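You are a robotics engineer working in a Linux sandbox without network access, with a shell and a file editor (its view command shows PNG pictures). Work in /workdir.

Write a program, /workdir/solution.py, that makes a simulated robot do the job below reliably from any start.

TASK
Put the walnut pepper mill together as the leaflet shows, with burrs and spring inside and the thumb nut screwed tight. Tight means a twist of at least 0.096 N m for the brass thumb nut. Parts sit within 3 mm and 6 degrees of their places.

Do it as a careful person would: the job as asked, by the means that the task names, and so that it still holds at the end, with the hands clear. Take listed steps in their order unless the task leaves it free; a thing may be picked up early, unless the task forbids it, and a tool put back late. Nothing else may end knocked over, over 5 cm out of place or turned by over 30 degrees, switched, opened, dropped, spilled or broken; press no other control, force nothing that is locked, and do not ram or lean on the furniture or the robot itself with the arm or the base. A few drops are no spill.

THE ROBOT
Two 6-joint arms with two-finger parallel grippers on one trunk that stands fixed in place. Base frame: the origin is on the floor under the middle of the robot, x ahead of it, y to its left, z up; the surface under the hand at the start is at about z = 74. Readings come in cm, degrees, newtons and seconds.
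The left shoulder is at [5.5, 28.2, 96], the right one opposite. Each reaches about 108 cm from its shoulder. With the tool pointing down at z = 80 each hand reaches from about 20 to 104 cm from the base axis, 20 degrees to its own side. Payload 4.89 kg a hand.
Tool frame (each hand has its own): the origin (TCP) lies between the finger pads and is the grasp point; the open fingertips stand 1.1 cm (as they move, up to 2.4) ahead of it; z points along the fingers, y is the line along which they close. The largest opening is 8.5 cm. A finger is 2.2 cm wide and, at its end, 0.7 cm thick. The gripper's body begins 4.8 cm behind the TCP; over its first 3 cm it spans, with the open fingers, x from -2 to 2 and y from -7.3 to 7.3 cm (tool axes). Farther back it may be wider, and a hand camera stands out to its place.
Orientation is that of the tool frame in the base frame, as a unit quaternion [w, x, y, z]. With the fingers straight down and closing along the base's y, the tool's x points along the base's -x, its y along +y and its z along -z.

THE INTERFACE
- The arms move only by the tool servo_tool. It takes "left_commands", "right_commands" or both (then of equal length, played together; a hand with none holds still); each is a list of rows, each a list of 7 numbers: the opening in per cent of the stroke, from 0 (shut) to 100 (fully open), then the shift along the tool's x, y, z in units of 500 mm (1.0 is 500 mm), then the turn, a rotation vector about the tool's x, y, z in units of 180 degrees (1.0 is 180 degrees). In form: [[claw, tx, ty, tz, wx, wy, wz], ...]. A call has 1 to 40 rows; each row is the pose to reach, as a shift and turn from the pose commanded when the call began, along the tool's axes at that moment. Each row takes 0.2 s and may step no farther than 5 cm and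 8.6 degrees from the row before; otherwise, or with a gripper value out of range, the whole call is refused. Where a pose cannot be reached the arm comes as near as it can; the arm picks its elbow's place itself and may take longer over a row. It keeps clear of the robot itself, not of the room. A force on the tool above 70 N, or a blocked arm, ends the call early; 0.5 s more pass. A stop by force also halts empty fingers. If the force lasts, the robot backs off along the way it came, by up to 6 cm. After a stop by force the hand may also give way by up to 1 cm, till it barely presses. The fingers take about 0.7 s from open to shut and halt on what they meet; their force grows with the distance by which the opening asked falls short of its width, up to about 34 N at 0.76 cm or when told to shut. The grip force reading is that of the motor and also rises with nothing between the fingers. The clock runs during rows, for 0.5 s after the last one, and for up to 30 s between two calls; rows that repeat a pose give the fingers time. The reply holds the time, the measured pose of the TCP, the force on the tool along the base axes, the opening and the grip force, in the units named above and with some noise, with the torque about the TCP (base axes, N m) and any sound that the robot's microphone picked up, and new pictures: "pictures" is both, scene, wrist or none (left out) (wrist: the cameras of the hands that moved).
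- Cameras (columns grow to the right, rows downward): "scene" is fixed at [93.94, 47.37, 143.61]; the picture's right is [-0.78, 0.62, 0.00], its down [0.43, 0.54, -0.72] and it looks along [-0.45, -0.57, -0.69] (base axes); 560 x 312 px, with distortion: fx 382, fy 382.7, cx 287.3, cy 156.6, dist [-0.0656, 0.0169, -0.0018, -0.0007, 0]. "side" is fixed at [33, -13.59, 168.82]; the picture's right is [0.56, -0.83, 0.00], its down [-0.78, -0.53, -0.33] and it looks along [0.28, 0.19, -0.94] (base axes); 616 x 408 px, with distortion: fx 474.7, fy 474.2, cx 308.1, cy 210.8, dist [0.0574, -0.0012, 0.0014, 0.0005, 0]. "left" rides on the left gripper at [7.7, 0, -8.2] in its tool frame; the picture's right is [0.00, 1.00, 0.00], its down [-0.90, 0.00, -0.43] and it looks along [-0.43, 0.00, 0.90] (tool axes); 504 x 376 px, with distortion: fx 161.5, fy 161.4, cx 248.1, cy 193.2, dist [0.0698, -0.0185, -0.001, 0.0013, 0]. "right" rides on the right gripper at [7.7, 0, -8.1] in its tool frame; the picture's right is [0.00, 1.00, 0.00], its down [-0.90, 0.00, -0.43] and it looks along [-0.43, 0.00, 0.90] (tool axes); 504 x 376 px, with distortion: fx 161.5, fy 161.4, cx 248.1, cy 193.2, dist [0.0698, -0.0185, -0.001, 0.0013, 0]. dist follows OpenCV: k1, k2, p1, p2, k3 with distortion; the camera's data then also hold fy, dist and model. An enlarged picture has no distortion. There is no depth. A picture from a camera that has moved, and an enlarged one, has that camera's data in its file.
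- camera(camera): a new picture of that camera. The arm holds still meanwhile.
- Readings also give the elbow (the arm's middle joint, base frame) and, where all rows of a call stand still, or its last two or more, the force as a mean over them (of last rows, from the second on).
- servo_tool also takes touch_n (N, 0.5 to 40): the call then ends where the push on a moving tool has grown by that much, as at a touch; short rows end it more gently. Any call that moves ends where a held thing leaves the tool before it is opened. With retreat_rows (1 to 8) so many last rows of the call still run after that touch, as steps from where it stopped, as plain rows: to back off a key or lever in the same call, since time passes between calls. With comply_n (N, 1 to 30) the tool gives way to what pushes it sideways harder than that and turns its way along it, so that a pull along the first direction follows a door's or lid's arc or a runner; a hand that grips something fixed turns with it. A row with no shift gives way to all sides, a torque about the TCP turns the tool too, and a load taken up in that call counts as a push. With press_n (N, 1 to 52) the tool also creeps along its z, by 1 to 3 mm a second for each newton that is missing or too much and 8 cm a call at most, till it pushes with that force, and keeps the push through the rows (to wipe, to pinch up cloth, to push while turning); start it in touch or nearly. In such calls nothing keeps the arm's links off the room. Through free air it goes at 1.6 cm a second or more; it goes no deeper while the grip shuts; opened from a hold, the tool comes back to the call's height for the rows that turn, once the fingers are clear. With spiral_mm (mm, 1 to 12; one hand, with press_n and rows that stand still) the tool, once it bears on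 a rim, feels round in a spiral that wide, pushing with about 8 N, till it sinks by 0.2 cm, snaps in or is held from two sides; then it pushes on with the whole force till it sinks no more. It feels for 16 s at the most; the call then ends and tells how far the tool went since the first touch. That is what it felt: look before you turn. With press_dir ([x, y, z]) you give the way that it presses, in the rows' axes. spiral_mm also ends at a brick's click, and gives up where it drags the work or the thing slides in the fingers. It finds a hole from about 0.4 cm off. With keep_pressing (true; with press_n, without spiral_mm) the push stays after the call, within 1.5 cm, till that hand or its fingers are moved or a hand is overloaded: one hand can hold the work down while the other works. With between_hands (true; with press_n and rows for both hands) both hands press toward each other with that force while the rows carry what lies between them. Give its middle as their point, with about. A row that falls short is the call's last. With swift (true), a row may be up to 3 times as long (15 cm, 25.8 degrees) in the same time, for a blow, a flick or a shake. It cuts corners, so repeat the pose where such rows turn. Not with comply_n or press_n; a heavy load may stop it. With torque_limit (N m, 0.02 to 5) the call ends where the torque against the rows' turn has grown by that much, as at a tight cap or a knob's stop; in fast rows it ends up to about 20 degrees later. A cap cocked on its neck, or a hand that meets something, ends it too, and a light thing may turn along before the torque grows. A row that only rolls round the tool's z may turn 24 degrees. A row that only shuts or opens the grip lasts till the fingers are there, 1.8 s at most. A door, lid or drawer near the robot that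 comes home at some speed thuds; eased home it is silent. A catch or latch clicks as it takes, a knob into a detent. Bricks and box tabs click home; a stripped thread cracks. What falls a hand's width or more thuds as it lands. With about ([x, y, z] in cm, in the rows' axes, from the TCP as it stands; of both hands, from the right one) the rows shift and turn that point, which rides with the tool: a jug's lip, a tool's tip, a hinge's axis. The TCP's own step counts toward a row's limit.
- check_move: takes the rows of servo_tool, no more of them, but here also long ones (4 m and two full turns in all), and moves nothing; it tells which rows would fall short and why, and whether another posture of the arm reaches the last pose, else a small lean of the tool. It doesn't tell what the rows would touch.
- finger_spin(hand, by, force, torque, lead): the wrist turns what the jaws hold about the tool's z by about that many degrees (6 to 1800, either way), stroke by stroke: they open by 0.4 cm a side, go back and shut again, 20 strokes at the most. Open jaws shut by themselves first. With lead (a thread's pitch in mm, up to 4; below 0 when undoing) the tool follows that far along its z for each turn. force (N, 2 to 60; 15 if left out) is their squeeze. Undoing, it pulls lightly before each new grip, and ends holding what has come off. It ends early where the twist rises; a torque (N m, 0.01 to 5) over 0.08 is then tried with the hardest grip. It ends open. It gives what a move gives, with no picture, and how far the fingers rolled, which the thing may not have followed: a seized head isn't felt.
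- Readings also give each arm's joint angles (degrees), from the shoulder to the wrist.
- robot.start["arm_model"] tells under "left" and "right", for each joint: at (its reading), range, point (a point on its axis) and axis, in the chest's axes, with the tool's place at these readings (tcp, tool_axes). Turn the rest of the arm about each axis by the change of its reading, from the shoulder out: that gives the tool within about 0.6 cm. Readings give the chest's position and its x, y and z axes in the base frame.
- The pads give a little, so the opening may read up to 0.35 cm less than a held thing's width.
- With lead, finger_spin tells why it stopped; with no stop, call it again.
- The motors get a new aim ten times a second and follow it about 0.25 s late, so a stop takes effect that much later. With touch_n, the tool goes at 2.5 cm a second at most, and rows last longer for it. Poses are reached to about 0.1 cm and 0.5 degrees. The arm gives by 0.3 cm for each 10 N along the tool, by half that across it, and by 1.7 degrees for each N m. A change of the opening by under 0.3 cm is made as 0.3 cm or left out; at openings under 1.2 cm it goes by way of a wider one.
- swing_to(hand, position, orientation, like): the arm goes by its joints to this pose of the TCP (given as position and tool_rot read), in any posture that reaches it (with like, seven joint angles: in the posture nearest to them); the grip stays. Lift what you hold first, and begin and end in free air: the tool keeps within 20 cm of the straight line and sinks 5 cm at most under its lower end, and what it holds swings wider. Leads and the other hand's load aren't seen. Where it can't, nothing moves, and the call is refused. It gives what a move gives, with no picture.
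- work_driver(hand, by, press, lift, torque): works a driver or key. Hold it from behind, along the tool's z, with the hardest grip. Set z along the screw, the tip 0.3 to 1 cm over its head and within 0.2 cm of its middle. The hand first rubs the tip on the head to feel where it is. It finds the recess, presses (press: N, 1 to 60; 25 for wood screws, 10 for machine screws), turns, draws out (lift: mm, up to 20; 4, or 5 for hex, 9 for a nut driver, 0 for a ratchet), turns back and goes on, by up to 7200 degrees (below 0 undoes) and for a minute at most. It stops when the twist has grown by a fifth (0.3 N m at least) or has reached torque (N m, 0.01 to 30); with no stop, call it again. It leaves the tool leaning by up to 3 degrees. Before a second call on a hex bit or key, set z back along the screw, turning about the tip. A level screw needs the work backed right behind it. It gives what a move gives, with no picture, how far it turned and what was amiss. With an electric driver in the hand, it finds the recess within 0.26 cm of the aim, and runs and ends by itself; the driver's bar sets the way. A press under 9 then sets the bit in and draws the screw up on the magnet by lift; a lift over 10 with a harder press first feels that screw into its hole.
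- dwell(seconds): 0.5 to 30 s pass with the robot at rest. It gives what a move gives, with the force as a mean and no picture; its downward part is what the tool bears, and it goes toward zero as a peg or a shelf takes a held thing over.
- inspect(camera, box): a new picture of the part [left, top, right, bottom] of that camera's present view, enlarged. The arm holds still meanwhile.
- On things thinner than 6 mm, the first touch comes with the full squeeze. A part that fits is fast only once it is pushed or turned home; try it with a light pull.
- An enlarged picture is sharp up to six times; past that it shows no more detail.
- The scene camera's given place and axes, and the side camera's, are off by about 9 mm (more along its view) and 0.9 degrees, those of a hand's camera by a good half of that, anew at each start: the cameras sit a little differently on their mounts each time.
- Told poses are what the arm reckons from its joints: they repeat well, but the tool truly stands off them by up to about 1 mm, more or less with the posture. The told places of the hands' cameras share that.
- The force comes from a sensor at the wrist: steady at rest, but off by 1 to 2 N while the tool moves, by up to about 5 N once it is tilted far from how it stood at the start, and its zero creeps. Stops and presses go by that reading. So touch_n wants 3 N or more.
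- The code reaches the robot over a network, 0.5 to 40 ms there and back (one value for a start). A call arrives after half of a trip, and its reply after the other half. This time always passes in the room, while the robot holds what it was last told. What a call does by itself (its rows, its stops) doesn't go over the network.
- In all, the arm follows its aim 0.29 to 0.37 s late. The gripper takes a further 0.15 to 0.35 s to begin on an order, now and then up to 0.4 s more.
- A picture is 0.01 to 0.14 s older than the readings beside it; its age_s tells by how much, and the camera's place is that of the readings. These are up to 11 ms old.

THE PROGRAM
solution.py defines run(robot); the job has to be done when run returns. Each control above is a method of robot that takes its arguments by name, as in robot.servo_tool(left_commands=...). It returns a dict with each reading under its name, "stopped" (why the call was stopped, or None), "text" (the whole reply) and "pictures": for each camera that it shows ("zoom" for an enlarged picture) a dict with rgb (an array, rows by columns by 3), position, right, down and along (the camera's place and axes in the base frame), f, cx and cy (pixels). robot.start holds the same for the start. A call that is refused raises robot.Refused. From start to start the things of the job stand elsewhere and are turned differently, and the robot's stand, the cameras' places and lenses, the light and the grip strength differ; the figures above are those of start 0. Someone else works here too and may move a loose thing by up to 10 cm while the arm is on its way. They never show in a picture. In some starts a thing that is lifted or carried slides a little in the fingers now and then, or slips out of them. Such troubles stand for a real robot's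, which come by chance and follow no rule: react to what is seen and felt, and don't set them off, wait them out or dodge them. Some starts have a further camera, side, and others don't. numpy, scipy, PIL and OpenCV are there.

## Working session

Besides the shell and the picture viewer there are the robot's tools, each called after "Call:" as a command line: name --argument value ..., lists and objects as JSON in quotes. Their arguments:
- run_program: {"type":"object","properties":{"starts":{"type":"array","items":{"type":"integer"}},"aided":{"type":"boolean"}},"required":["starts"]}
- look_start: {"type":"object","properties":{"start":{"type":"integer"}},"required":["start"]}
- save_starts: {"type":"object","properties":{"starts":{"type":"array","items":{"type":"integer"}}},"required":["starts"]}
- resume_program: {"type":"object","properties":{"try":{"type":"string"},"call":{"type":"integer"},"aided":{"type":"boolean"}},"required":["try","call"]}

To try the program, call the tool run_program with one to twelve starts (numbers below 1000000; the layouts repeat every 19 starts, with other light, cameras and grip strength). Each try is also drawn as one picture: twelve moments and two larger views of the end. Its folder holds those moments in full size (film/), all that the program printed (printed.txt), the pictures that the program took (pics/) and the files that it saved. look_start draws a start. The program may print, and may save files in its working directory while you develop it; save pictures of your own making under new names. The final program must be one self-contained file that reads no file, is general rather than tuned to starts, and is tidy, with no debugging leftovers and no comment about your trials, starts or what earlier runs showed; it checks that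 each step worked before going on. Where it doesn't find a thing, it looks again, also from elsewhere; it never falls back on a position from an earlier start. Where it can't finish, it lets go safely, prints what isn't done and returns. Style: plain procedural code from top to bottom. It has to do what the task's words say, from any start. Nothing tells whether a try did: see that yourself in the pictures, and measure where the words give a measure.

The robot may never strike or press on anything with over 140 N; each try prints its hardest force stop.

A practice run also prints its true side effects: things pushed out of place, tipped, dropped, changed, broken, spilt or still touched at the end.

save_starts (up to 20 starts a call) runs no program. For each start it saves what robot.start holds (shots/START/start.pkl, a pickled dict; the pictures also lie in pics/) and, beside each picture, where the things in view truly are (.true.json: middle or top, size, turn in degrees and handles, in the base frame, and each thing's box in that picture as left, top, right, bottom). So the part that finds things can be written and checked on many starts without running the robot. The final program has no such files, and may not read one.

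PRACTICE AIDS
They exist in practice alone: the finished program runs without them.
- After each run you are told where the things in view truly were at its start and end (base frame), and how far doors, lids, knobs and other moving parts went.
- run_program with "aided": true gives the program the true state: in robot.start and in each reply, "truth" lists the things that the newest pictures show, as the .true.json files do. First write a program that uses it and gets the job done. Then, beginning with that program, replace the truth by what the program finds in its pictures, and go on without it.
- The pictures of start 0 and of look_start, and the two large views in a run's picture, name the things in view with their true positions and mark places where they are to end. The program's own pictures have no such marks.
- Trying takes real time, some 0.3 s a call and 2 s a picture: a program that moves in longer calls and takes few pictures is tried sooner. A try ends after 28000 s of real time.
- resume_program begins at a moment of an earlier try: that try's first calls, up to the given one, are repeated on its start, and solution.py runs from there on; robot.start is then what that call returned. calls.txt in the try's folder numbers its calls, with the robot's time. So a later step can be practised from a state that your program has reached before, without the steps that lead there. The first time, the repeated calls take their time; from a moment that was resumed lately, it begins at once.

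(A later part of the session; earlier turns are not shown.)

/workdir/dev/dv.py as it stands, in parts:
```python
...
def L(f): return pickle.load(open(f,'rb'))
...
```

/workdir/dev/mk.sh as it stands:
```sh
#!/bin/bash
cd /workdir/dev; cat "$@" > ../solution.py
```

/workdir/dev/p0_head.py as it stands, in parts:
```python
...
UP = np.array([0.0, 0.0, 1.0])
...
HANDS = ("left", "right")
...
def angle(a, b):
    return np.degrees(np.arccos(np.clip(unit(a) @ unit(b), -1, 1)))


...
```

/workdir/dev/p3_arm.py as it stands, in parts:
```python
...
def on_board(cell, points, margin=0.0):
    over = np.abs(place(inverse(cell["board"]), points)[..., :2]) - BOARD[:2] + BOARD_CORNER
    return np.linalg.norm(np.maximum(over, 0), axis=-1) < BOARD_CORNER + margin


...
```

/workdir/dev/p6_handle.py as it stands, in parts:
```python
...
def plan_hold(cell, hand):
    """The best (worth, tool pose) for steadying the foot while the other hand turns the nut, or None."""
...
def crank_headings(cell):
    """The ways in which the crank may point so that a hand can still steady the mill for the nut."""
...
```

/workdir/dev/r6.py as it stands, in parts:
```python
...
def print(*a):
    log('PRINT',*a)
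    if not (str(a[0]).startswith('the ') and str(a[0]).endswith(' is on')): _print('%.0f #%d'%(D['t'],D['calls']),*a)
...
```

```bash
cd /workdir/dev; ./mk.sh p[0-9]_*.py dbg.py r6.py
```

```text
(no output)
```

Call:
run_program --starts '[0]' --aided true

```text
start 0: the program crashed; ended at 1 s after 1 calls; force stops 0; side effects: none; picture: runs/017_start0/film.png
truly, at the start (base frame, cm): mill foot middle [61.8, -2.1, 82.6], turned 85.0 degrees; white cone burr middle [59.4, -17.4, 76.0], turned -50.0 degrees; grey ring burr middle [53.1, 5.6, 76.1], turned 170.0 degrees; steel spring middle [64.0, -17.7, 76.4], turned -45.0 degrees; walnut barrel middle [57.3, 18.5, 79.6], turned 161.0 degrees; brass bearing disc middle [75.5, -15.3, 75.7], turned -63.0 degrees; walnut mill head middle [66.0, -25.6, 76.4], turned -66.0 degrees; brass crank middle [49.6, -15.1, 75.1], turned 100.0 degrees; brass thumb nut middle [56.1, -5.4, 76.1], turned -23.0 degrees; grey plastic board middle [65.8, -7.0, 74.6], turned -90.0 degrees; pepper mill leaflet middle [92.7, -5.8, 87.3], turned -92.0 degrees
truly, at the end (base frame, cm): mill foot middle [61.8, -2.1, 82.6], turned 85.0 degrees; white cone burr middle [59.4, -17.4, 76.0], turned -50.0 degrees; grey ring burr middle [53.1, 5.6, 76.1], turned 170.0 degrees; steel spring middle [64.0, -17.7, 76.4], turned -45.0 degrees; walnut barrel middle [57.3, 18.5, 79.6], turned 161.0 degrees; brass bearing disc middle [75.5, -15.3, 75.7], turned -63.0 degrees; walnut mill head middle [66.0, -25.6, 76.4], turned -66.0 degrees; brass crank middle [49.6, -15.1, 75.1], turned 100.0 degrees; brass thumb nut middle [56.1, -5.4, 76.1], turned -23.0 degrees; grey plastic board middle [65.8, -7.0, 74.6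], turned -90.0 degrees; pepper mill leaflet middle [92.7, -5.8, 87.3], turned -92.0 degrees
Traceback (most recent call last):
  File "solution.py", line 1601, in run
    calibrate(cell, hand)
    ~~~~~~~~~^^^^^^^^^^^^
  File "solution.py", line 1684, in f
    r=fn(cell,*a); log('==',fn.__name__,[x for x in a if isinstance(x,(str,float))],'->',r if np.ndim(r)==0 else ''); return r
  File "solution.py", line 691, in calibrate
    set_jaws(cell, hand, STROKE)
    ~~~~~~~~^^^^^^^^^^^^^^^^^^^^
  File "solution.py", line 604, in set_jaws
    servo(cell, hand, [cell["arms"][hand]["aim"]] * 3, opening)
    ~~~~~^^^^^^^^^^^^^^^^^^^^^^^^^^^^^^^^^^^^^^^^^^^^^^^^^^^^^^
  File "solution.py", line 573, in servo
    reply = control(cell, "servo_tool", **{hand + "_commands": rows}, **options)
  File "solution.py", line 1628, in control
    log('#%d'%D['calls'],name,h,len(a.get(h+'_commands',[])),{k:v for k,v in a.items() if 'commands' not in k},cell['arms'][h]['pose'][:3,3],'F',r[h+'_ft_force'],'T',r[h+'_wrist_torque'],'w',r[h+'_grip_width'],'j7',r[h+'_joint angles'][6],r['stopped'] or '',
    ~~~^^^^^^^^^^^^^^^^^^^^^^^^^^^^^^^^^^^^^^^^^^^^^^^^^^^^^^^^^^^^^^^^^^^^^^^^^^^^^^^^^^^^^^^^^^^^^^^^^^^^^^^^^^^^^^^^^^^^^^^^^^^^^^^^^^^^^^^^^^^^^^^^^^^^^^^^^^^^^^^^^^^^^^^^^^^^^^^^^^^^^^^^^^^^^^^^^^^^^^^^^^^^^^^^^^^^^^^^^^^^^^^^^^^^^^^^^^^^^^^^^^^^^^^^^^^
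  File "solution.py", line 1617, in log
    def log(*a): print('%.1f'%D['t'],*a,file=D['log'],flush=True)
                 ~~~~~^^^^^^^^^^^^^^^^^^^^^^^^^^^^^^^^^^^^^^^^^^^
TypeError: print() got an unexpected keyword argument 'file'
```

```bash
cd /workdir/dev; sed -i "s/def log(\*a): print('%.1f'%D\['t'\],\*a,file=D\['log'\],flush=True)/import builtins\ndef log(*a): builtins.print('%.1f'%D['t'],*a,file=D['log'],flush=True)/" dbg.py; sed -n 5,8p dbg.py; ./mk.sh p[0-9]_*.py dbg.py r6.py
```

```text
D=dict(truth={},n=0,t=0,log=open('log.txt','w'))
import builtins
def log(*a): builtins.print('%.1f'%D['t'],*a,file=D['log'],flush=True)
def note(r):
```

Call:
run_program --starts '[0]' --aided true

```text
start 0: the program crashed; ended at 197 s after 76 calls; force stops 0; side effects: pm foot is still touched; picture: runs/018_start0/film.png
truly, at the start (base frame, cm): mill foot middle [61.8, -2.1, 82.6], turned 85.0 degrees; white cone burr middle [59.4, -17.4, 76.0], turned -50.0 degrees; grey ring burr middle [53.1, 5.6, 76.1], turned 170.0 degrees; steel spring middle [64.0, -17.7, 76.4], turned -45.0 degrees; walnut barrel middle [57.3, 18.5, 79.6], turned 161.0 degrees; brass bearing disc middle [75.5, -15.3, 75.7], turned -63.0 degrees; walnut mill head middle [66.0, -25.6, 76.4], turned -66.0 degrees; brass crank middle [49.6, -15.1, 75.1], turned 100.0 degrees; brass thumb nut middle [56.1, -5.4, 76.1], turned -23.0 degrees; grey plastic board middle [65.8, -7.0, 74.6], turned -90.0 degrees; pepper mill leaflet middle [92.7, -5.8, 87.3], turned -92.0 degrees
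truly, at the end (base frame, cm): mill foot middle [64.9, 5.0, 99.6], turned 77.0 degrees; white cone burr middle [59.4, -17.4, 76.0], turned -50.0 degrees; grey ring burr middle [53.1, 5.6, 76.1], turned 170.0 degrees; steel spring middle [64.0, -17.7, 76.4], turned -45.0 degrees; walnut barrel middle [57.3, 18.5, 79.6], turned 161.0 degrees; brass bearing disc middle [75.5, -15.3, 75.7], turned -63.0 degrees; walnut mill head middle [66.0, -25.6, 76.4], turned -66.0 degrees; brass crank middle [49.6, -15.1, 75.1], turned 100.0 degrees; brass thumb nut middle [54.8, -11.5, 76.1], turned -15.0 degrees; grey plastic board middle [65.8, -7.0, 74.6], turned -90.0 degrees; pepper mill leaflet middle [92.7, -5.8, 87.3], turned -92.0 degrees
truly, parts that move: brown gift box right inner wall turns from 90 (shut) to 0 (open) degrees: -0 at the start, -0 to -0 on the way, -0 at the end; brown gift box right wall top turns from 90 (shut) to 0 (open) degrees: -0 at the start, -0 to -0 on the way, -0 at the end; brown gift box right outer wall turns from 90 (shut) to 0 (open) degrees: -0 at the start, -0 to -0 on the way, -0 at the end; brown gift box right back ear turns from 90 (shut) to 0 (open) degrees: 0 at the start, 0 to 0 on the way, 0 at the end; brown gift box right lid wing turns from 90 (shut) to 0 (open) degrees: 0 at the start, 0 to 0 on the way, 0 at the end; brown gift box right front ear turns from 90 (shut) to 0 (open) degrees: -0 at the start, -0 to -0 on the way, -0 at the end
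192 #75 the left hand has no free way
Traceback (most recent call last):
  File "solution.py", line 1605, in run
    put_on(cell, name)
    ~~~~~~^^^^^^^^^^^^
  File "solution.py", line 1585, in put_on
    recover(cell, name)
    ~~~~~~~^^^^^^^^^^^^
  File "solution.py", line 1548, in recover
    if cell["missing"] or not on_shaft(cell, name):
                              ~~~~~~~~^^^^^^^^^^^^
  File "solution.py", line 737, in on_shaft
    x, y, z = place(inverse(cell["parts"]["foot"]), cell["parts"][name][:3, 3])
                            ~~~~~~~~~~~~~^^^^^^^^
KeyError: 'foot'
```

View /workdir/runs/018_start0/film.png

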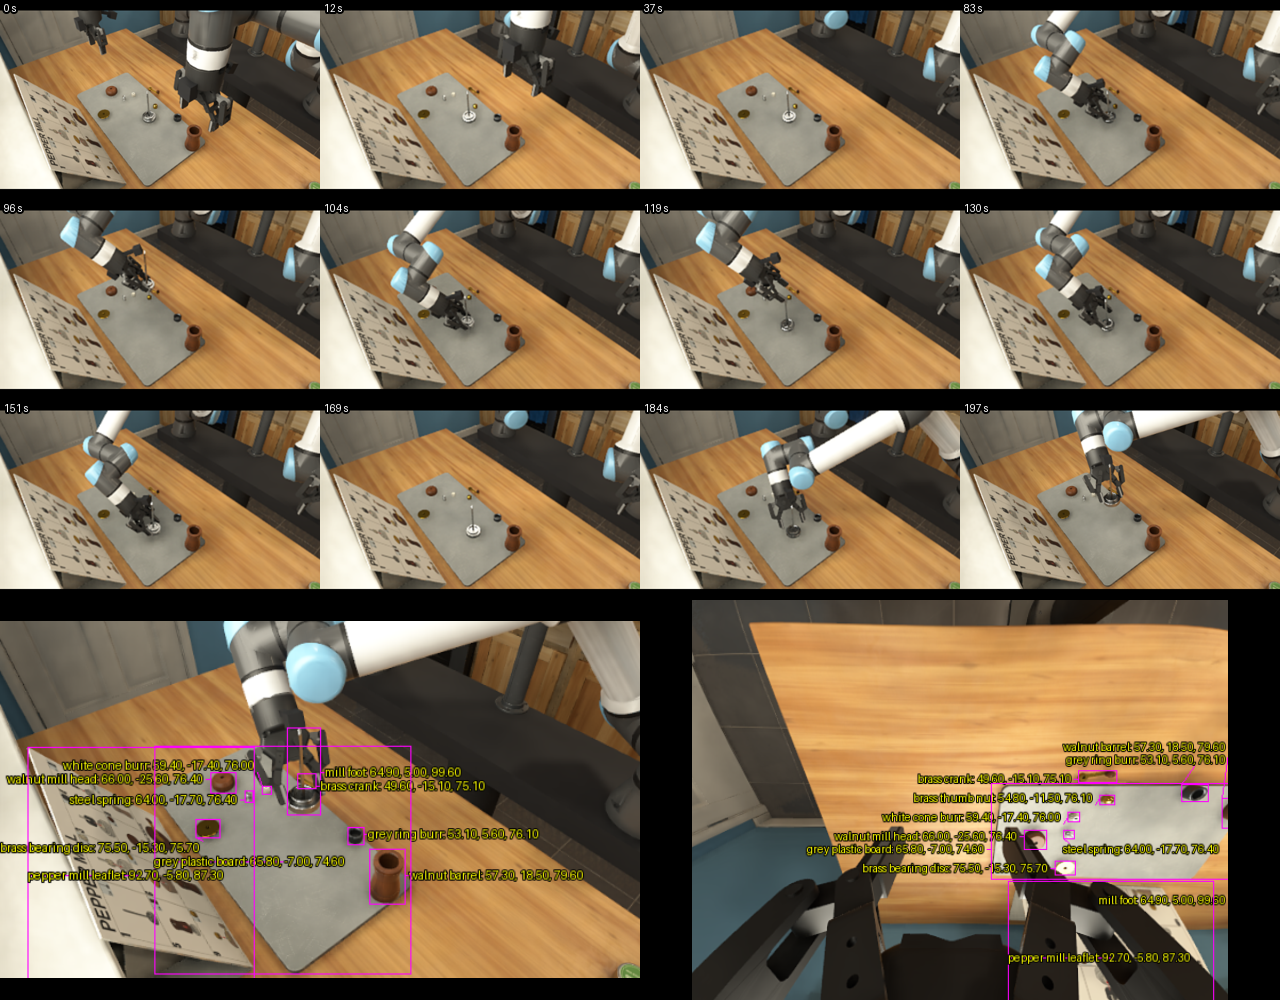

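```bash
cd /workdir/runs/018_start0; cut -c1-260 log.txt | grep -v "view " | tail -70
```

```text
5.7 #8 servo_tool left 3 {} [ 61.99  22.01 110.  ] F [-0.1, 0.3, -0.5] T [-0.05, -0.02, 0.0] w 8.51 j7 6.6  left joints allow a turn about the tool's z of: [180.0, -160.0]
7.1 #9 servo_tool right 4 {} [ 68.17 -24.21 110.  ] F [0.6, -0.3, 0.5] T [0.05, 0.08, 0.0] w 8.51 j7 4.0  right joints allow a turn about the tool's z of: [170.0, -180.0]
8.4 #10 servo_tool right 3 {} [ 62.03 -22.03 109.95] F [-0.2, 0.2, -0.1] T [-0.02, -0.05, -0.01] w 8.51 j7 6.7  right joints allow a turn about the tool's z of: [160.0, -180.0]
8.4    fit [] [5, 6] 0.87 [65.74 -7.09 75.19] z [ 0. -0.  1.] yaw 0.0
11.9 #13 servo_tool right 10 {} [ 45.98 -45.96 105.14] F [-0.2, 0.1, 1.1] T [-0.02, -0.03, 0.02] w 8.51 j7 -25.1  right joints allow a turn about the tool's z of: [200.0, -150.0]
13.6 #14 servo_tool left 5 {} [ 63.18   8.89 107.2 ] F [0.2, 0.4, 0.3] T [-0.07, 0.04, 0.01] w 8.51 j7 18.4  left joints allow a turn about the tool's z of: [190.0, -150.0]
13.6 guesses foot 42 [61.8 -2.1 82.6] t0; cone 3 [61.2 -2.8 76.2] t91; cone 3 [64.5 -4.5 76.2] t90; ring 8 [53.1  5.6 76.1] t0; spring 1 [52.8  5.7 75.8] t91; spring 3 [61.4 -3.2 75.8] t90; spring 2 [62.2 -6.  75.8] t90; spring 2 [64.1 -4.9 75.8] t90; barrel 3
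37.4 #21 servo_tool left 13 {} [ 45.98  45.97 105.22] F [-0.2, -0.6, 0.0] T [0.07, -0.04, 0.01] w 8.51 j7 -25.2  left joints allow a turn about the tool's z of: [150.0, -200.0]
40.1 #22 servo_tool right 10 {} [ 63.21 -23.06 107.16] F [0.5, -1.1, 0.2] T [0.16, 0.07, 0.0] w 8.51 j7 5.5  right joints allow a turn about the tool's z of: [170.0, -180.0]
40.1 guesses foot 9 [ 51.9 -10.9  76.9] t98; foot 10 [ 51.9 -12.2  76.9] t98; cone 2 [ 63.4 -17.9  76.2] t93; cone 3 [62.4 -2.4 76.2] t91; cone 5 [ 59.4 -17.4  76. ] t0; ring 4 [62.7 -2.4 76.8] t88; spring 3 [ 64.  -17.8  76.3] t0; spring 2 [ 59.1 -17.6  75.8]
40.1 checkpoint cone 28
40.1 == stands_well [] -> False
72.7 #29 servo_tool right 12 {} [62.38 -2.57 94.42] F [0.5, -0.4, 1.0] T [-0.03, -0.02, -0.04] w 7.26 j7 41.2  right joints allow a turn about the tool's z of: [130.0, -210.0]
73.8 #30 servo_tool right 2 {'touch_n': 10} [62.3 -2.5 94.3] F [0.3, -0.1, 0.9] T [-0.05, -0.02, -0.03] w 7.26 j7 41.3  right joints allow a turn about the tool's z of: [130.0, -210.0]
73.8    rest foot [19] 0.69 [61.79 -2.15 75.18] z [-0. -0.  1.] yaw 81.8
76.9 #32 servo_tool right 2 {} [62.37 -2.56 94.3 ] F [-0.3, -0.1, 0.3] T [-0.02, -0.02, -0.06] w 7.26 j7 40.8  right joints allow a turn about the tool's z of: [130.0, -210.0]
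83.1 #33 servo_tool right 15 {'touch_n': 10} [62.42 -2.56 81.08] F [0.6, -0.2, 1.5] T [-0.08, -0.02, -0.02] w 7.26 j7 40.8  right joints allow a turn about the tool's z of: [130.0, -210.0]
83.1    fit ['foot'] [19, 20] 0.68 [61.79 -2.15 75.15] z [-0. -0.  1.] yaw 83.5
84.5 #35 servo_tool right 3 {} [62.41 -2.54 80.05] F [0.6, -0.2, 1.4] T [-0.08, -0.01, -0.01] w 7.26 j7 39.1  right joints allow a turn about the tool's z of: [130.0, -210.0]
86.4 #36 servo_tool right 6 {'touch_n': 6} [62.41 -2.54 77.59] F [0.3, 0.0, 1.2] T [-0.07, -0.04, -0.03] w 7.26 j7 39.1  right joints allow a turn about the tool's z of: [130.0, -210.0]
88.9 #37 servo_tool right 3 {} [62.41 -2.54 77.6 ] F [0.3, 0.0, 1.2] T [-0.07, -0.04, -0.03] w 5.51 j7 39.1  right joints allow a turn about the tool's z of: [130.0, -210.0]
90.6 #38 servo_tool right 5 {} [62.39 -2.49 80.01] F [0.3, -0.2, -2.4] T [-0.02, 0.01, -0.05] w 5.51 j7 39.2  right joints allow a turn about the tool's z of: [130.0, -210.0]
90.6    fit ['foot'] [21] 0.66 [-1.2  -0.01  2.38] z [ 0.7  -0.   -0.71] yaw 68.0
90.6    fit ['foot'] [21] 0.66 [-1.2  -0.01  2.38] z [ 0.7  -0.   -0.71] yaw 68.2
95.8 #40 servo_tool right 10 {} [62.37 -2.52 94.52] F [0.3, -0.5, -2.1] T [-0.01, -0.03, -0.08] w 5.51 j7 39.2  right joints allow a turn about the tool's z of: [130.0, -210.0]
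97.1 #41 servo_tool right 3 {} [65.39  0.43 94.51] F [0.2, -0.8, -2.5] T [0.01, -0.02, -0.1] w 5.51 j7 44.0  right joints allow a turn about the tool's z of: [130.0, -220.0]
104.1 #42 servo_tool right 17 {'touch_n': 10} [65.44  0.46 79.24] F [0.0, 0.2, -2.5] T [-0.07, -0.04, -0.03] w 5.51 j7 44.0  right joints allow a turn about the tool's z of: [130.0, -220.0]
108.1 #43 servo_tool right 17 {'touch_n': 3.5} [65.43  0.45 77.68] F [0.5, 0.1, -1.9] T [-0.09, 0.0, -0.01] w 5.51 j7 44.0  right joints allow a turn about the tool's z of: [130.0, -220.0]
109.8 #44 servo_tool right 3 {} [65.43  0.45 77.68] F [0.2, 0.1, 0.8] T [-0.07, 0.0, -0.02] w 6.76 j7 44.0  right joints allow a turn about the tool's z of: [130.0, -220.0]
113.1 #45 servo_tool right 13 {} [65.38  0.42 94.28] F [0.7, -1.0, 1.1] T [0.02, 0.03, -0.09] w 6.76 j7 44.0  right joints allow a turn about the tool's z of: [130.0, -220.0]
113.1 == shift ['foot'] -> None
113.1 checkpoint cone 45
113.1 == stands_well [] -> False
119.5 #46 servo_tool right 2 {} [65.29  0.48 94.26] F [0.0, -0.4, 0.6] T [0.0, -0.01, -0.1] w 7.14 j7 44.5  right joints allow a turn about the tool's z of: [130.0, -220.0]
120.6 #47 servo_tool right 2 {'touch_n': 10} [65.29  0.48 94.25] F [0.4, -0.6, 0.8] T [0.0, 0.02, -0.08] w 7.14 j7 44.5  right joints allow a turn about the tool's z of: [130.0, -220.0]
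120.6    rest foot [22] 0.68 [64.86  0.93 75.18] z [-0. -0.  1.] yaw 80.9
123.9 #49 servo_tool right 4 {} [65.25  0.3  94.31] F [-0.3, 0.0, 0.2] T [-0.02, -0.01, -0.08] w 7.14 j7 58.1  right joints allow a turn about the tool's z of: [110.0, -230.0]
130.1 #50 servo_tool right 15 {'touch_n': 10} [65.31  0.39 81.04] F [0.3, 0.0, 1.1] T [-0.1, 0.0, -0.01] w 7.14 j7 58.1  right joints allow a turn about the tool's z of: [110.0, -230.0]
130.1    fit ['foot'] [22, 23] 0.65 [64.84  0.92 75.17] z [-0. -0.  1.] yaw 79.4
131.3 #52 servo_tool right 2 {} [65.27  0.3  80.1 ] F [0.2, -0.3, 1.3] T [-0.08, -0.04, -0.05] w 7.14 j7 59.8  right joints allow a turn about the tool's z of: [110.0, -230.0]
133.2 #53 servo_tool right 6 {'touch_n': 6} [65.3   0.33 77.56] F [0.5, -0.8, 2.3] T [-0.11, -0.07, -0.05] w 7.14 j7 59.8  right joints allow a turn about the tool's z of: [110.0, -230.0]
135.7 #54 servo_tool right 3 {} [65.3   0.32 77.57] F [0.3, -0.6, 2.1] T [-0.1, -0.08, -0.07] w 5.59 j7 59.8  right joints allow a turn about the tool's z of: [110.0, -230.0]
137.4 #55 servo_tool right 5 {} [65.25  0.37 80.04] F [0.1, -0.6, -2.5] T [0.0, -0.02, -0.08] w 5.59 j7 59.9  right joints allow a turn about the tool's z of: [110.0, -230.0]
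137.4    fit ['foot'] [24] 0.62 [-1.2  -0.01  2.41] z [ 0.71  0.   -0.71] yaw 52.2
137.4    fit ['foot'] [24] 0.63 [-1.2  -0.02  2.43] z [ 0.7   0.   -0.71] yaw 53.1
142.4 #57 servo_tool right 10 {} [65.25  0.39 94.53] F [0.3, -0.4, -2.8] T [-0.01, 0.05, -0.05] w 5.59 j7 59.9  right joints allow a turn about the tool's z of: [110.0, -230.0]
143.7 #58 servo_tool right 3 {} [65.18  4.23 94.58] F [0.2, -0.7, -1.8] T [-0.06, -0.01, -0.06] w 5.59 j7 68.7  right joints allow a turn about the tool's z of: [100.0, -240.0]
150.6 #59 servo_tool right 17 {'touch_n': 10} [65.21  4.24 79.28] F [0.2, 0.3, -2.6] T [-0.09, 0.0, 0.01] w 5.59 j7 68.7  right joints allow a turn about the tool's z of: [100.0, -240.0]
154.7 #60 servo_tool right 17 {'touch_n': 3.5} [65.2   4.24 77.73] F [-0.5, -0.2, -2.5] T [-0.05, -0.04, -0.09] w 5.59 j7 68.8  right joints allow a turn about the tool's z of: [100.0, -240.0]
156.4 #61 servo_tool right 3 {} [65.27  4.2  77.75] F [0.0, -0.4, 0.6] T [-0.04, 0.0, -0.07] w 6.84 j7 68.7  right joints allow a turn about the tool's z of: [100.0, -240.0]
159.6 #62 servo_tool right 13 {} [65.15  4.2  94.24] F [0.9, -0.5, -0.2] T [0.08, 0.12, -0.01] w 6.84 j7 68.7  right joints allow a turn about the tool's z of: [100.0, -240.0]
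159.6 == shift ['foot'] -> None
159.6 checkpoint cone 62
159.6 == stands_well [] -> False
165.3 #63 servo_tool right 1 {} [65.17  4.21 94.44] F [0.7, -0.4, 0.5] T [-0.01, 0.08, -0.01] w 6.84 j7 68.7  right joints allow a turn about the tool's z of: [100.0, -240.0]
169.4 #64 servo_tool right 17 {} [ 45.99 -45.94 105.17] F [-0.5, 0.4, 0.4] T [-0.06, -0.05, 0.0] w 6.84 j7 -25.1  right joints allow a turn about the tool's z of: [200.0, -150.0]
174.2 #65 servo_tool left 20 {} [64.59  4.24 94.36] F [-0.6, 1.2, -0.6] T [-0.08, 0.05, -0.08] w 7.26 j7 -59.8  left joints allow a turn about the tool's z of: [110.0, -230.0]
175.2 #66 servo_tool left 2 {'touch_n': 10} [64.58  4.24 94.24] F [0.0, 1.5, -0.5] T [-0.11, 0.1, -0.04] w 7.26 j7 -59.8  left joints allow a turn about the tool's z of: [110.0, -230.0]
175.2    rest foot [25] 0.68 [64.88  4.89 75.17] z [-0.  0.  1.] yaw 74.4
178.3 #68 servo_tool left 2 {} [64.68  4.25 94.25] F [-0.2, 0.8, -0.4] T [-0.05, 0.09, -0.06] w 7.26 j7 -63.1  left joints allow a turn about the tool's z of: [110.0, -230.0]
184.4 #69 servo_tool left 15 {'touch_n': 10} [64.72  4.24 81.07] F [0.4, 1.0, -0.3] T [-0.08, 0.14, 0.02] w 7.26 j7 -63.1  left joints allow a turn about the tool's z of: [110.0, -230.0]
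184.4    fit ['foot'] [25, 26] 0.60 [64.88  4.9  75.15] z [-0.  0.  1.] yaw 77.7
185.7 #71 servo_tool left 2 {} [64.65  4.25 80.06] F [0.2, 1.0, -0.2] T [-0.08, 0.12, 0.0] w 7.26 j7 -59.5  left joints allow a turn about the tool's z of: [110.0, -230.0]
187.7 #72 servo_tool left 7 {'touch_n': 6} [64.71  4.2  77.54] F [0.3, 1.0, -0.3] T [-0.08, 0.14, 0.0] w 7.26 j7 -59.5  left joints allow a turn about the tool's z of: [110.0, -230.0]
190.1 #73 servo_tool left 3 {} [64.71  4.2  77.54] F [0.6, 0.7, -0.3] T [-0.06, 0.16, 0.04] w 5.59 j7 -59.5  left joints allow a turn about the tool's z of: [110.0, -230.0]
191.7 #74 servo_tool left 5 {} [64.77  4.23 79.99] F [0.1, 1.2, -4.1] T [-0.03, 0.1, -0.03] w 5.59 j7 -59.5  left joints allow a turn about the tool's z of: [110.0, -230.0]
191.7    fit ['foot'] [27] 0.58 [-1.28  0.01  2.36] z [ 0.71  0.   -0.7 ] yaw 1.6
191.7    fit ['foot'] [27] 0.59 [-1.29  0.01  2.38] z [ 0.71  0.   -0.71] yaw 0.5
191.7 PRINT the left hand has no free way
196.9 #76 servo_tool left 11 {} [64.73  4.29 94.52] F [0.0, 0.8, -4.0] T [-0.03, 0.11, -0.03] w 5.59 j7 -59.6  left joints allow a turn about the tool's z of: [110.0, -230.0]
```

```bash
cd /workdir/dev; ls ../runs/018_start0 | head -60; cat dv.py | head -40; cat > t21.py <<'E'
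exec(open('dv.py').read())
import pickle,time
cell,trh=pickle.load(open('../runs/018_start0/ck_cone_28.pkl','rb'))
foot=cell['parts']['foot']; print(foot, angle(foot[:3,2],UP), on_board(cell, foot[:3, 3], -2), on_board(cell, foot[:3, 3], 2.5))
t=time.time(); print(crank_headings(cell),time.time()-t)
for h in HANDS: print(h,plan_hold(cell,h))
E
OMP_NUM_THREADS=1 python t21.py
```

```text
calls.txt
ck_cone_28.pkl
ck_cone_45.pkl
ck_cone_62.pkl
film
film.png
fits.pkl
log.txt
mos_20.pkl
mos_28.pkl
pics
printed.txt
solution.py
v001.pkl
v002.pkl
v003.pkl
v004.pkl
v005.pkl
v006.pkl
v019.pkl
v020.pkl
v021.pkl
v022.pkl
v023.pkl
v024.pkl
v025.pkl
v026.pkl
v027.pkl
import os,sys,pickle,glob,time
import numpy as np
np.set_printoptions(precision=3, suppress=True, linewidth=160)
for _f in sorted(glob.glob('/workdir/dev/p[0-9]_*.py')): exec(compile(open(_f).read(),_f,'exec'))
from PIL import Image, ImageDraw
def L(f): return pickle.load(open(f,'rb'))
CAL0={'right':np.array([0.235,0.55,0.236,0.049,-0.192,-0.327]),'left':np.array([-0.594,0.104,0.82,-0.369,0.243,-0.157])}
def told(z):
    u,s,v=np.linalg.svd(np.array([z['right'],z['down'],z['along']]).T); return frame(z['position'],u@v)
def V(z,cal=CAL0,blocks=()):
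    c=cal[z['cam']]
    return make_view(z['rgb'],told(z)@frame(c[:3],turn(c[3:])),z['f'],z['cx'],z['cy'],blocks)
def draw(view,items,s=1.0,text='',crop=None,gamma=0.7):
    im=np.uint8(255*(np.clip(view['image'],0,255)/255)**gamma)
    o=np.zeros(2)
    if crop is not None:
        c,half=crop; u,d=project(view,c); h=half*view['f']/d; o=u-h; s=s/(2*h)
        im=cv2.warpAffine(im,np.array([[s,0,-o[0]*s+s/2-.5],[0,s,-o[1]*s+s/2-.5]]),(int(round(2*h*s)),)*2,flags=cv2.INTER_CUBIC)
    elif s!=1: im=cv2.resize(im,None,fx=s,fy=s,interpolation=cv2.INTER_CUBIC)
    m=Image.fromarray(im); d=ImageDraw.Draw(m)
    for model,pose in items:
        P,u,n,l=outline(model,pose,view)
        if len(P)<3: continue
        g,w=nearest_edges(view,u,n,1.5)
        for a,b,ww in zip((u-o+.5)*s-.5,n,w):
            t=b[::-1]*[1,-1]*1.2
            d.line([tuple(a-t),tuple(a+t)],fill=(0,255,0) if ww>.4 else (255,0,0))
    d.text((3,3),text,fill=(255,0,255))
    return m
def grid(ims,cols,out='/workdir/pics/s.png'):
    w=max(m.width for m in ims);h=max(m.height for m in ims)
    W=Image.new('RGB',(w*cols,h*((len(ims)+cols-1)//cols)))
    for i,m in enumerate(ims): W.paste(m,((i%cols)*w,(i//cols)*h))
    W.save(out)
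NAMES={'mill foot':'foot','white cone burr':'cone','grey ring burr':'ring','steel spring':'spring','walnut barrel':'barrel','brass bearing disc':'disc','walnut mill head':'head','brass crank':'crank','brass thumb nut':'nut'}
def truth_pose(t):
    p=np.array(t['centre'],float); p[2]=t['foot_top_z'][0]
    if t['name']=='brass crank': p-=2.4*level(t['yaw'])
    return frame(p,turn([0,0,t['yaw']]))
def rect(view,pose,xr,yr,s=150,step=.2,plane='xy',z=0,gamma=.7):
[[ 0.153 -0.988  0.    61.754]
 [ 0.988  0.153 -0.    -2.105]
 [ 0.     0.     1.    75.183]
 [ 0.     0.     0.     1.   ]] 0.004950951075164339 False True
[np.float64(81.2066982298662), np.float64(171.20669834020984), np.float64(-98.79330177013381), np.float64(-8.793301659790174)] 1.334871530532837
left (np.float64(2.9801532426912076), array([[-0.161, -0.947, -0.279, 62.032],
       [-0.473,  0.322, -0.82 , -1.291],
       [ 0.866,  0.   , -0.5  , 77.298],
       [ 0.   ,  0.   ,  0.   ,  1.   ]]))
right (np.float64(1.9667681335588536), array([[-0.259,  0.855, -0.449, 62.2  ],
       [ 0.428,  0.518,  0.741, -2.84 ],
       [ 0.866,  0.   , -0.5  , 77.297],
       [ 0.   ,  0.   ,  0.   ,  1.   ]]))
```

```bash
cd /workdir/dev; cat > t22.py <<'E'
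exec(open('dv.py').read())
for f in sorted(glob.glob('../runs/018_start0/v*.pkl')):
    d=L(f); print(f[-8:], d['hand'], d['tool'][:3,3], d['truth'].get('nut',{}).get('centre'))
E
python t22.py; cat ../runs/018_start0/printed.txt; grep -l "gift" -r ../runs/*/*.txt ../shots/*/pics/*.true.json 2>/dev/null | head; python - <<'E'
import json,glob
names={}
for f in glob.glob('/workdir/shots/*/pics/*.true.json')+glob.glob('/workdir/shots/*/*.true.json'):
    d=json.load(open(f))
    for t in (d if isinstance(d,list) else d.get('things',[])):
        names.setdefault(t['name'],[]).append(f.split('/')[3])
for k,v in names.items(): print(k,len(set(v)))
E
```

```text
v001.pkl left [ 66.91  26.46 105.52] [56.1, -5.4, 76.1]
v002.pkl left [ 66.91   26.461 105.52 ] [56.1, -5.4, 76.1]
v003.pkl right [ 68.16 -24.23 100.86] [56.1, -5.4, 76.1]
v004.pkl right [ 68.16  -24.231 100.86 ] [56.1, -5.4, 76.1]
v005.pkl left [ 61.99   22.001 109.99 ] [56.1, -5.4, 76.1]
v006.pkl right [ 62.055 -22.021 109.954] [56.1, -5.4, 76.1]
v019.pkl right [62.286 -2.524 94.271] [56.1, -5.4, 76.1]
v020.pkl right [62.412 -2.59  81.041] [56.1, -5.4, 76.1]
v021.pkl right [62.367 -2.546 79.97 ] [54.8, -11.5, 76.1]
v022.pkl right [65.312  0.463 94.22 ] [54.8, -11.5, 76.1]
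v023.pkl right [65.299  0.335 81.021] [54.8, -11.5, 76.1]
v024.pkl right [65.232  0.328 80.02 ] [54.8, -11.5, 76.1]
v025.pkl left [64.536  4.233 94.273] [54.8, -11.5, 76.1]
v026.pkl left [64.69   4.27  81.086] [54.8, -11.5, 76.1]
v027.pkl left [64.723  4.243 80.005] [54.8, -11.5, 76.1]
192 #75 the left hand has no free way
Traceback (most recent call last):
  File "solution.py", line 1605, in run
    put_on(cell, name)
    ~~~~~~^^^^^^^^^^^^
  File "solution.py", line 1585, in put_on
    recover(cell, name)
    ~~~~~~~^^^^^^^^^^^^
  File "solution.py", line 1548, in recover
    if cell["missing"] or not on_shaft(cell, name):
                              ~~~~~~~~^^^^^^^^^^^^
  File "solution.py", line 737, in on_shaft
    x, y, z = place(inverse(cell["parts"]["foot"]), cell["parts"][name][:3, 3])
                            ~~~~~~~~~~~~~^^^^^^^^
KeyError: 'foot'
mill foot 19
white cone burr 19
grey ring burr 19
steel spring 19
walnut barrel 19
brass bearing disc 19
walnut mill head 19
brass crank 19
brass thumb nut 19
grey plastic board 19
pepper mill leaflet 9
herb rub tin 3
```

```bash
cd /workdir/dev; python - <<'E'
import json,glob
for f in sorted(glob.glob('/workdir/shots/*/pics/*.true.json')):
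    d=json.load(open(f))
    for t in (d if isinstance(d,list) else d.get('things',[])):
        if 'tin' in t['name']: print(f[15:],t)
E
ls /workdir/runs/018_start0/film /workdir/runs/018_start0/pics | head -50
```

```text
11/pics/000_left.true.json {'name': 'herb rub tin', 'centre': [48.8, 66.5, 75.2], 'size': [5.1, 5.1, 2.4], 'yaw': -79.0, 'tilt': 0, 'foot_top_z': [74.0, 76.4], 'box': [391, 52, 440, 95]}
11/pics/000_right.true.json {'name': 'herb rub tin', 'centre': [48.8, 66.5, 75.2], 'size': [5.1, 5.1, 2.4], 'yaw': -79.0, 'tilt': 0, 'foot_top_z': [74.0, 76.4]}
11/pics/000_scene.true.json {'name': 'herb rub tin', 'centre': [48.8, 66.5, 75.2], 'size': [5.1, 5.1, 2.4], 'yaw': -79.0, 'tilt': 0, 'foot_top_z': [74.0, 76.4], 'box': [363, 48, 378, 61]}
11/pics/000_side.true.json {'name': 'herb rub tin', 'centre': [48.8, 66.5, 75.2], 'size': [5.1, 5.1, 2.4], 'yaw': -79.0, 'tilt': 0, 'foot_top_z': [74.0, 76.4]}
13/pics/000_left.true.json {'name': 'herb rub tin', 'centre': [48.8, 61.5, 75.2], 'size': [5.1, 5.1, 2.4], 'yaw': -79.0, 'tilt': 0, 'foot_top_z': [74.0, 76.4], 'box': [382, 2, 427, 48]}
13/pics/000_right.true.json {'name': 'herb rub tin', 'centre': [48.8, 61.5, 75.2], 'size': [5.1, 5.1, 2.4], 'yaw': -79.0, 'tilt': 0, 'foot_top_z': [74.0, 76.4]}
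13/pics/000_scene.true.json {'name': 'herb rub tin', 'centre': [48.8, 61.5, 75.2], 'size': [5.1, 5.1, 2.4], 'yaw': -79.0, 'tilt': 0, 'foot_top_z': [74.0, 76.4], 'box': [210, 123, 222, 134]}
13/pics/000_side.true.json {'name': 'herb rub tin', 'centre': [48.8, 61.5, 75.2], 'size': [5.1, 5.1, 2.4], 'yaw': -79.0, 'tilt': 0, 'foot_top_z': [74.0, 76.4], 'box': [352, 92, 370, 106]}
14/pics/000_left.true.json {'name': 'herb rub tin', 'centre': [43.8, 66.5, 75.2], 'size': [5.1, 5.1, 2.4], 'yaw': -79.0, 'tilt': 0, 'foot_top_z': [74.0, 76.4], 'box': [402, 24, 447, 67]}
14/pics/000_right.true.json {'name': 'herb rub tin', 'centre': [43.8, 66.5, 75.2], 'size': [5.1, 5.1, 2.4], 'yaw': -79.0, 'tilt': 0, 'foot_top_z': [74.0, 76.4]}
14/pics/000_scene.true.json {'name': 'herb rub tin', 'centre': [43.8, 66.5, 75.2], 'size': [5.1, 5.1, 2.4], 'yaw': -79.0, 'tilt': 0, 'foot_top_z': [74.0, 76.4], 'box': [529, 265, 557, 290]}
14/pics/000_side.true.json {'name': 'herb rub tin', 'centre': [43.8, 66.5, 75.2], 'size': [5.1, 5.1, 2.4], 'yaw': -79.0, 'tilt': 0, 'foot_top_z': [74.0, 76.4], 'box': [-10, 282, 19, 289]}
/workdir/runs/018_start0/film:
00_0s.png
01_12s.png
02_37s.png
03_83s.png
04_96s.png
05_104s.png
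06_119s.png
07_130s.png
08_151s.png
09_169s.png
10_184s.png
11_197s.png

/workdir/runs/018_start0/pics:
000_left.json
000_left.png
000_right.json
000_right.png
000_scene.json
000_scene.png
000_side.json
000_side.png
002_zoom.json
002_zoom.png
003_zoom.json
003_zoom.png
005_zoom.json
005_zoom.png
006_zoom.json
006_zoom.png
012_zoom.json
012_zoom.png
013_zoom.json
013_zoom.png
017_zoom.json
017_zoom.png
018_zoom.json
018_zoom.png
019_zoom.json
019_zoom.png
020_zoom.json
020_zoom.png
021_zoom.json
021_zoom.png
022_zoom.json
022_zoom.png
026_zoom.json
026_zoom.png
027_zoom.json
```

```bash
cd /workdir/dev; python - <<'E'
from PIL import Image
a=[Image.open('/workdir/runs/018_start0/pics/%s_zoom.png'%k) for k in ('012','013')]
print([m.size for m in a])
W=Image.new('RGB',(sum(m.width for m in a),a[0].height)); W.paste(a[0],(0,0)); W.paste(a[1],(a[0].width,0)); W.thumbnail((1300,600)); W.save('/workdir/pics/s.png')
E
```

```text
[(504, 376), (504, 376)]
```

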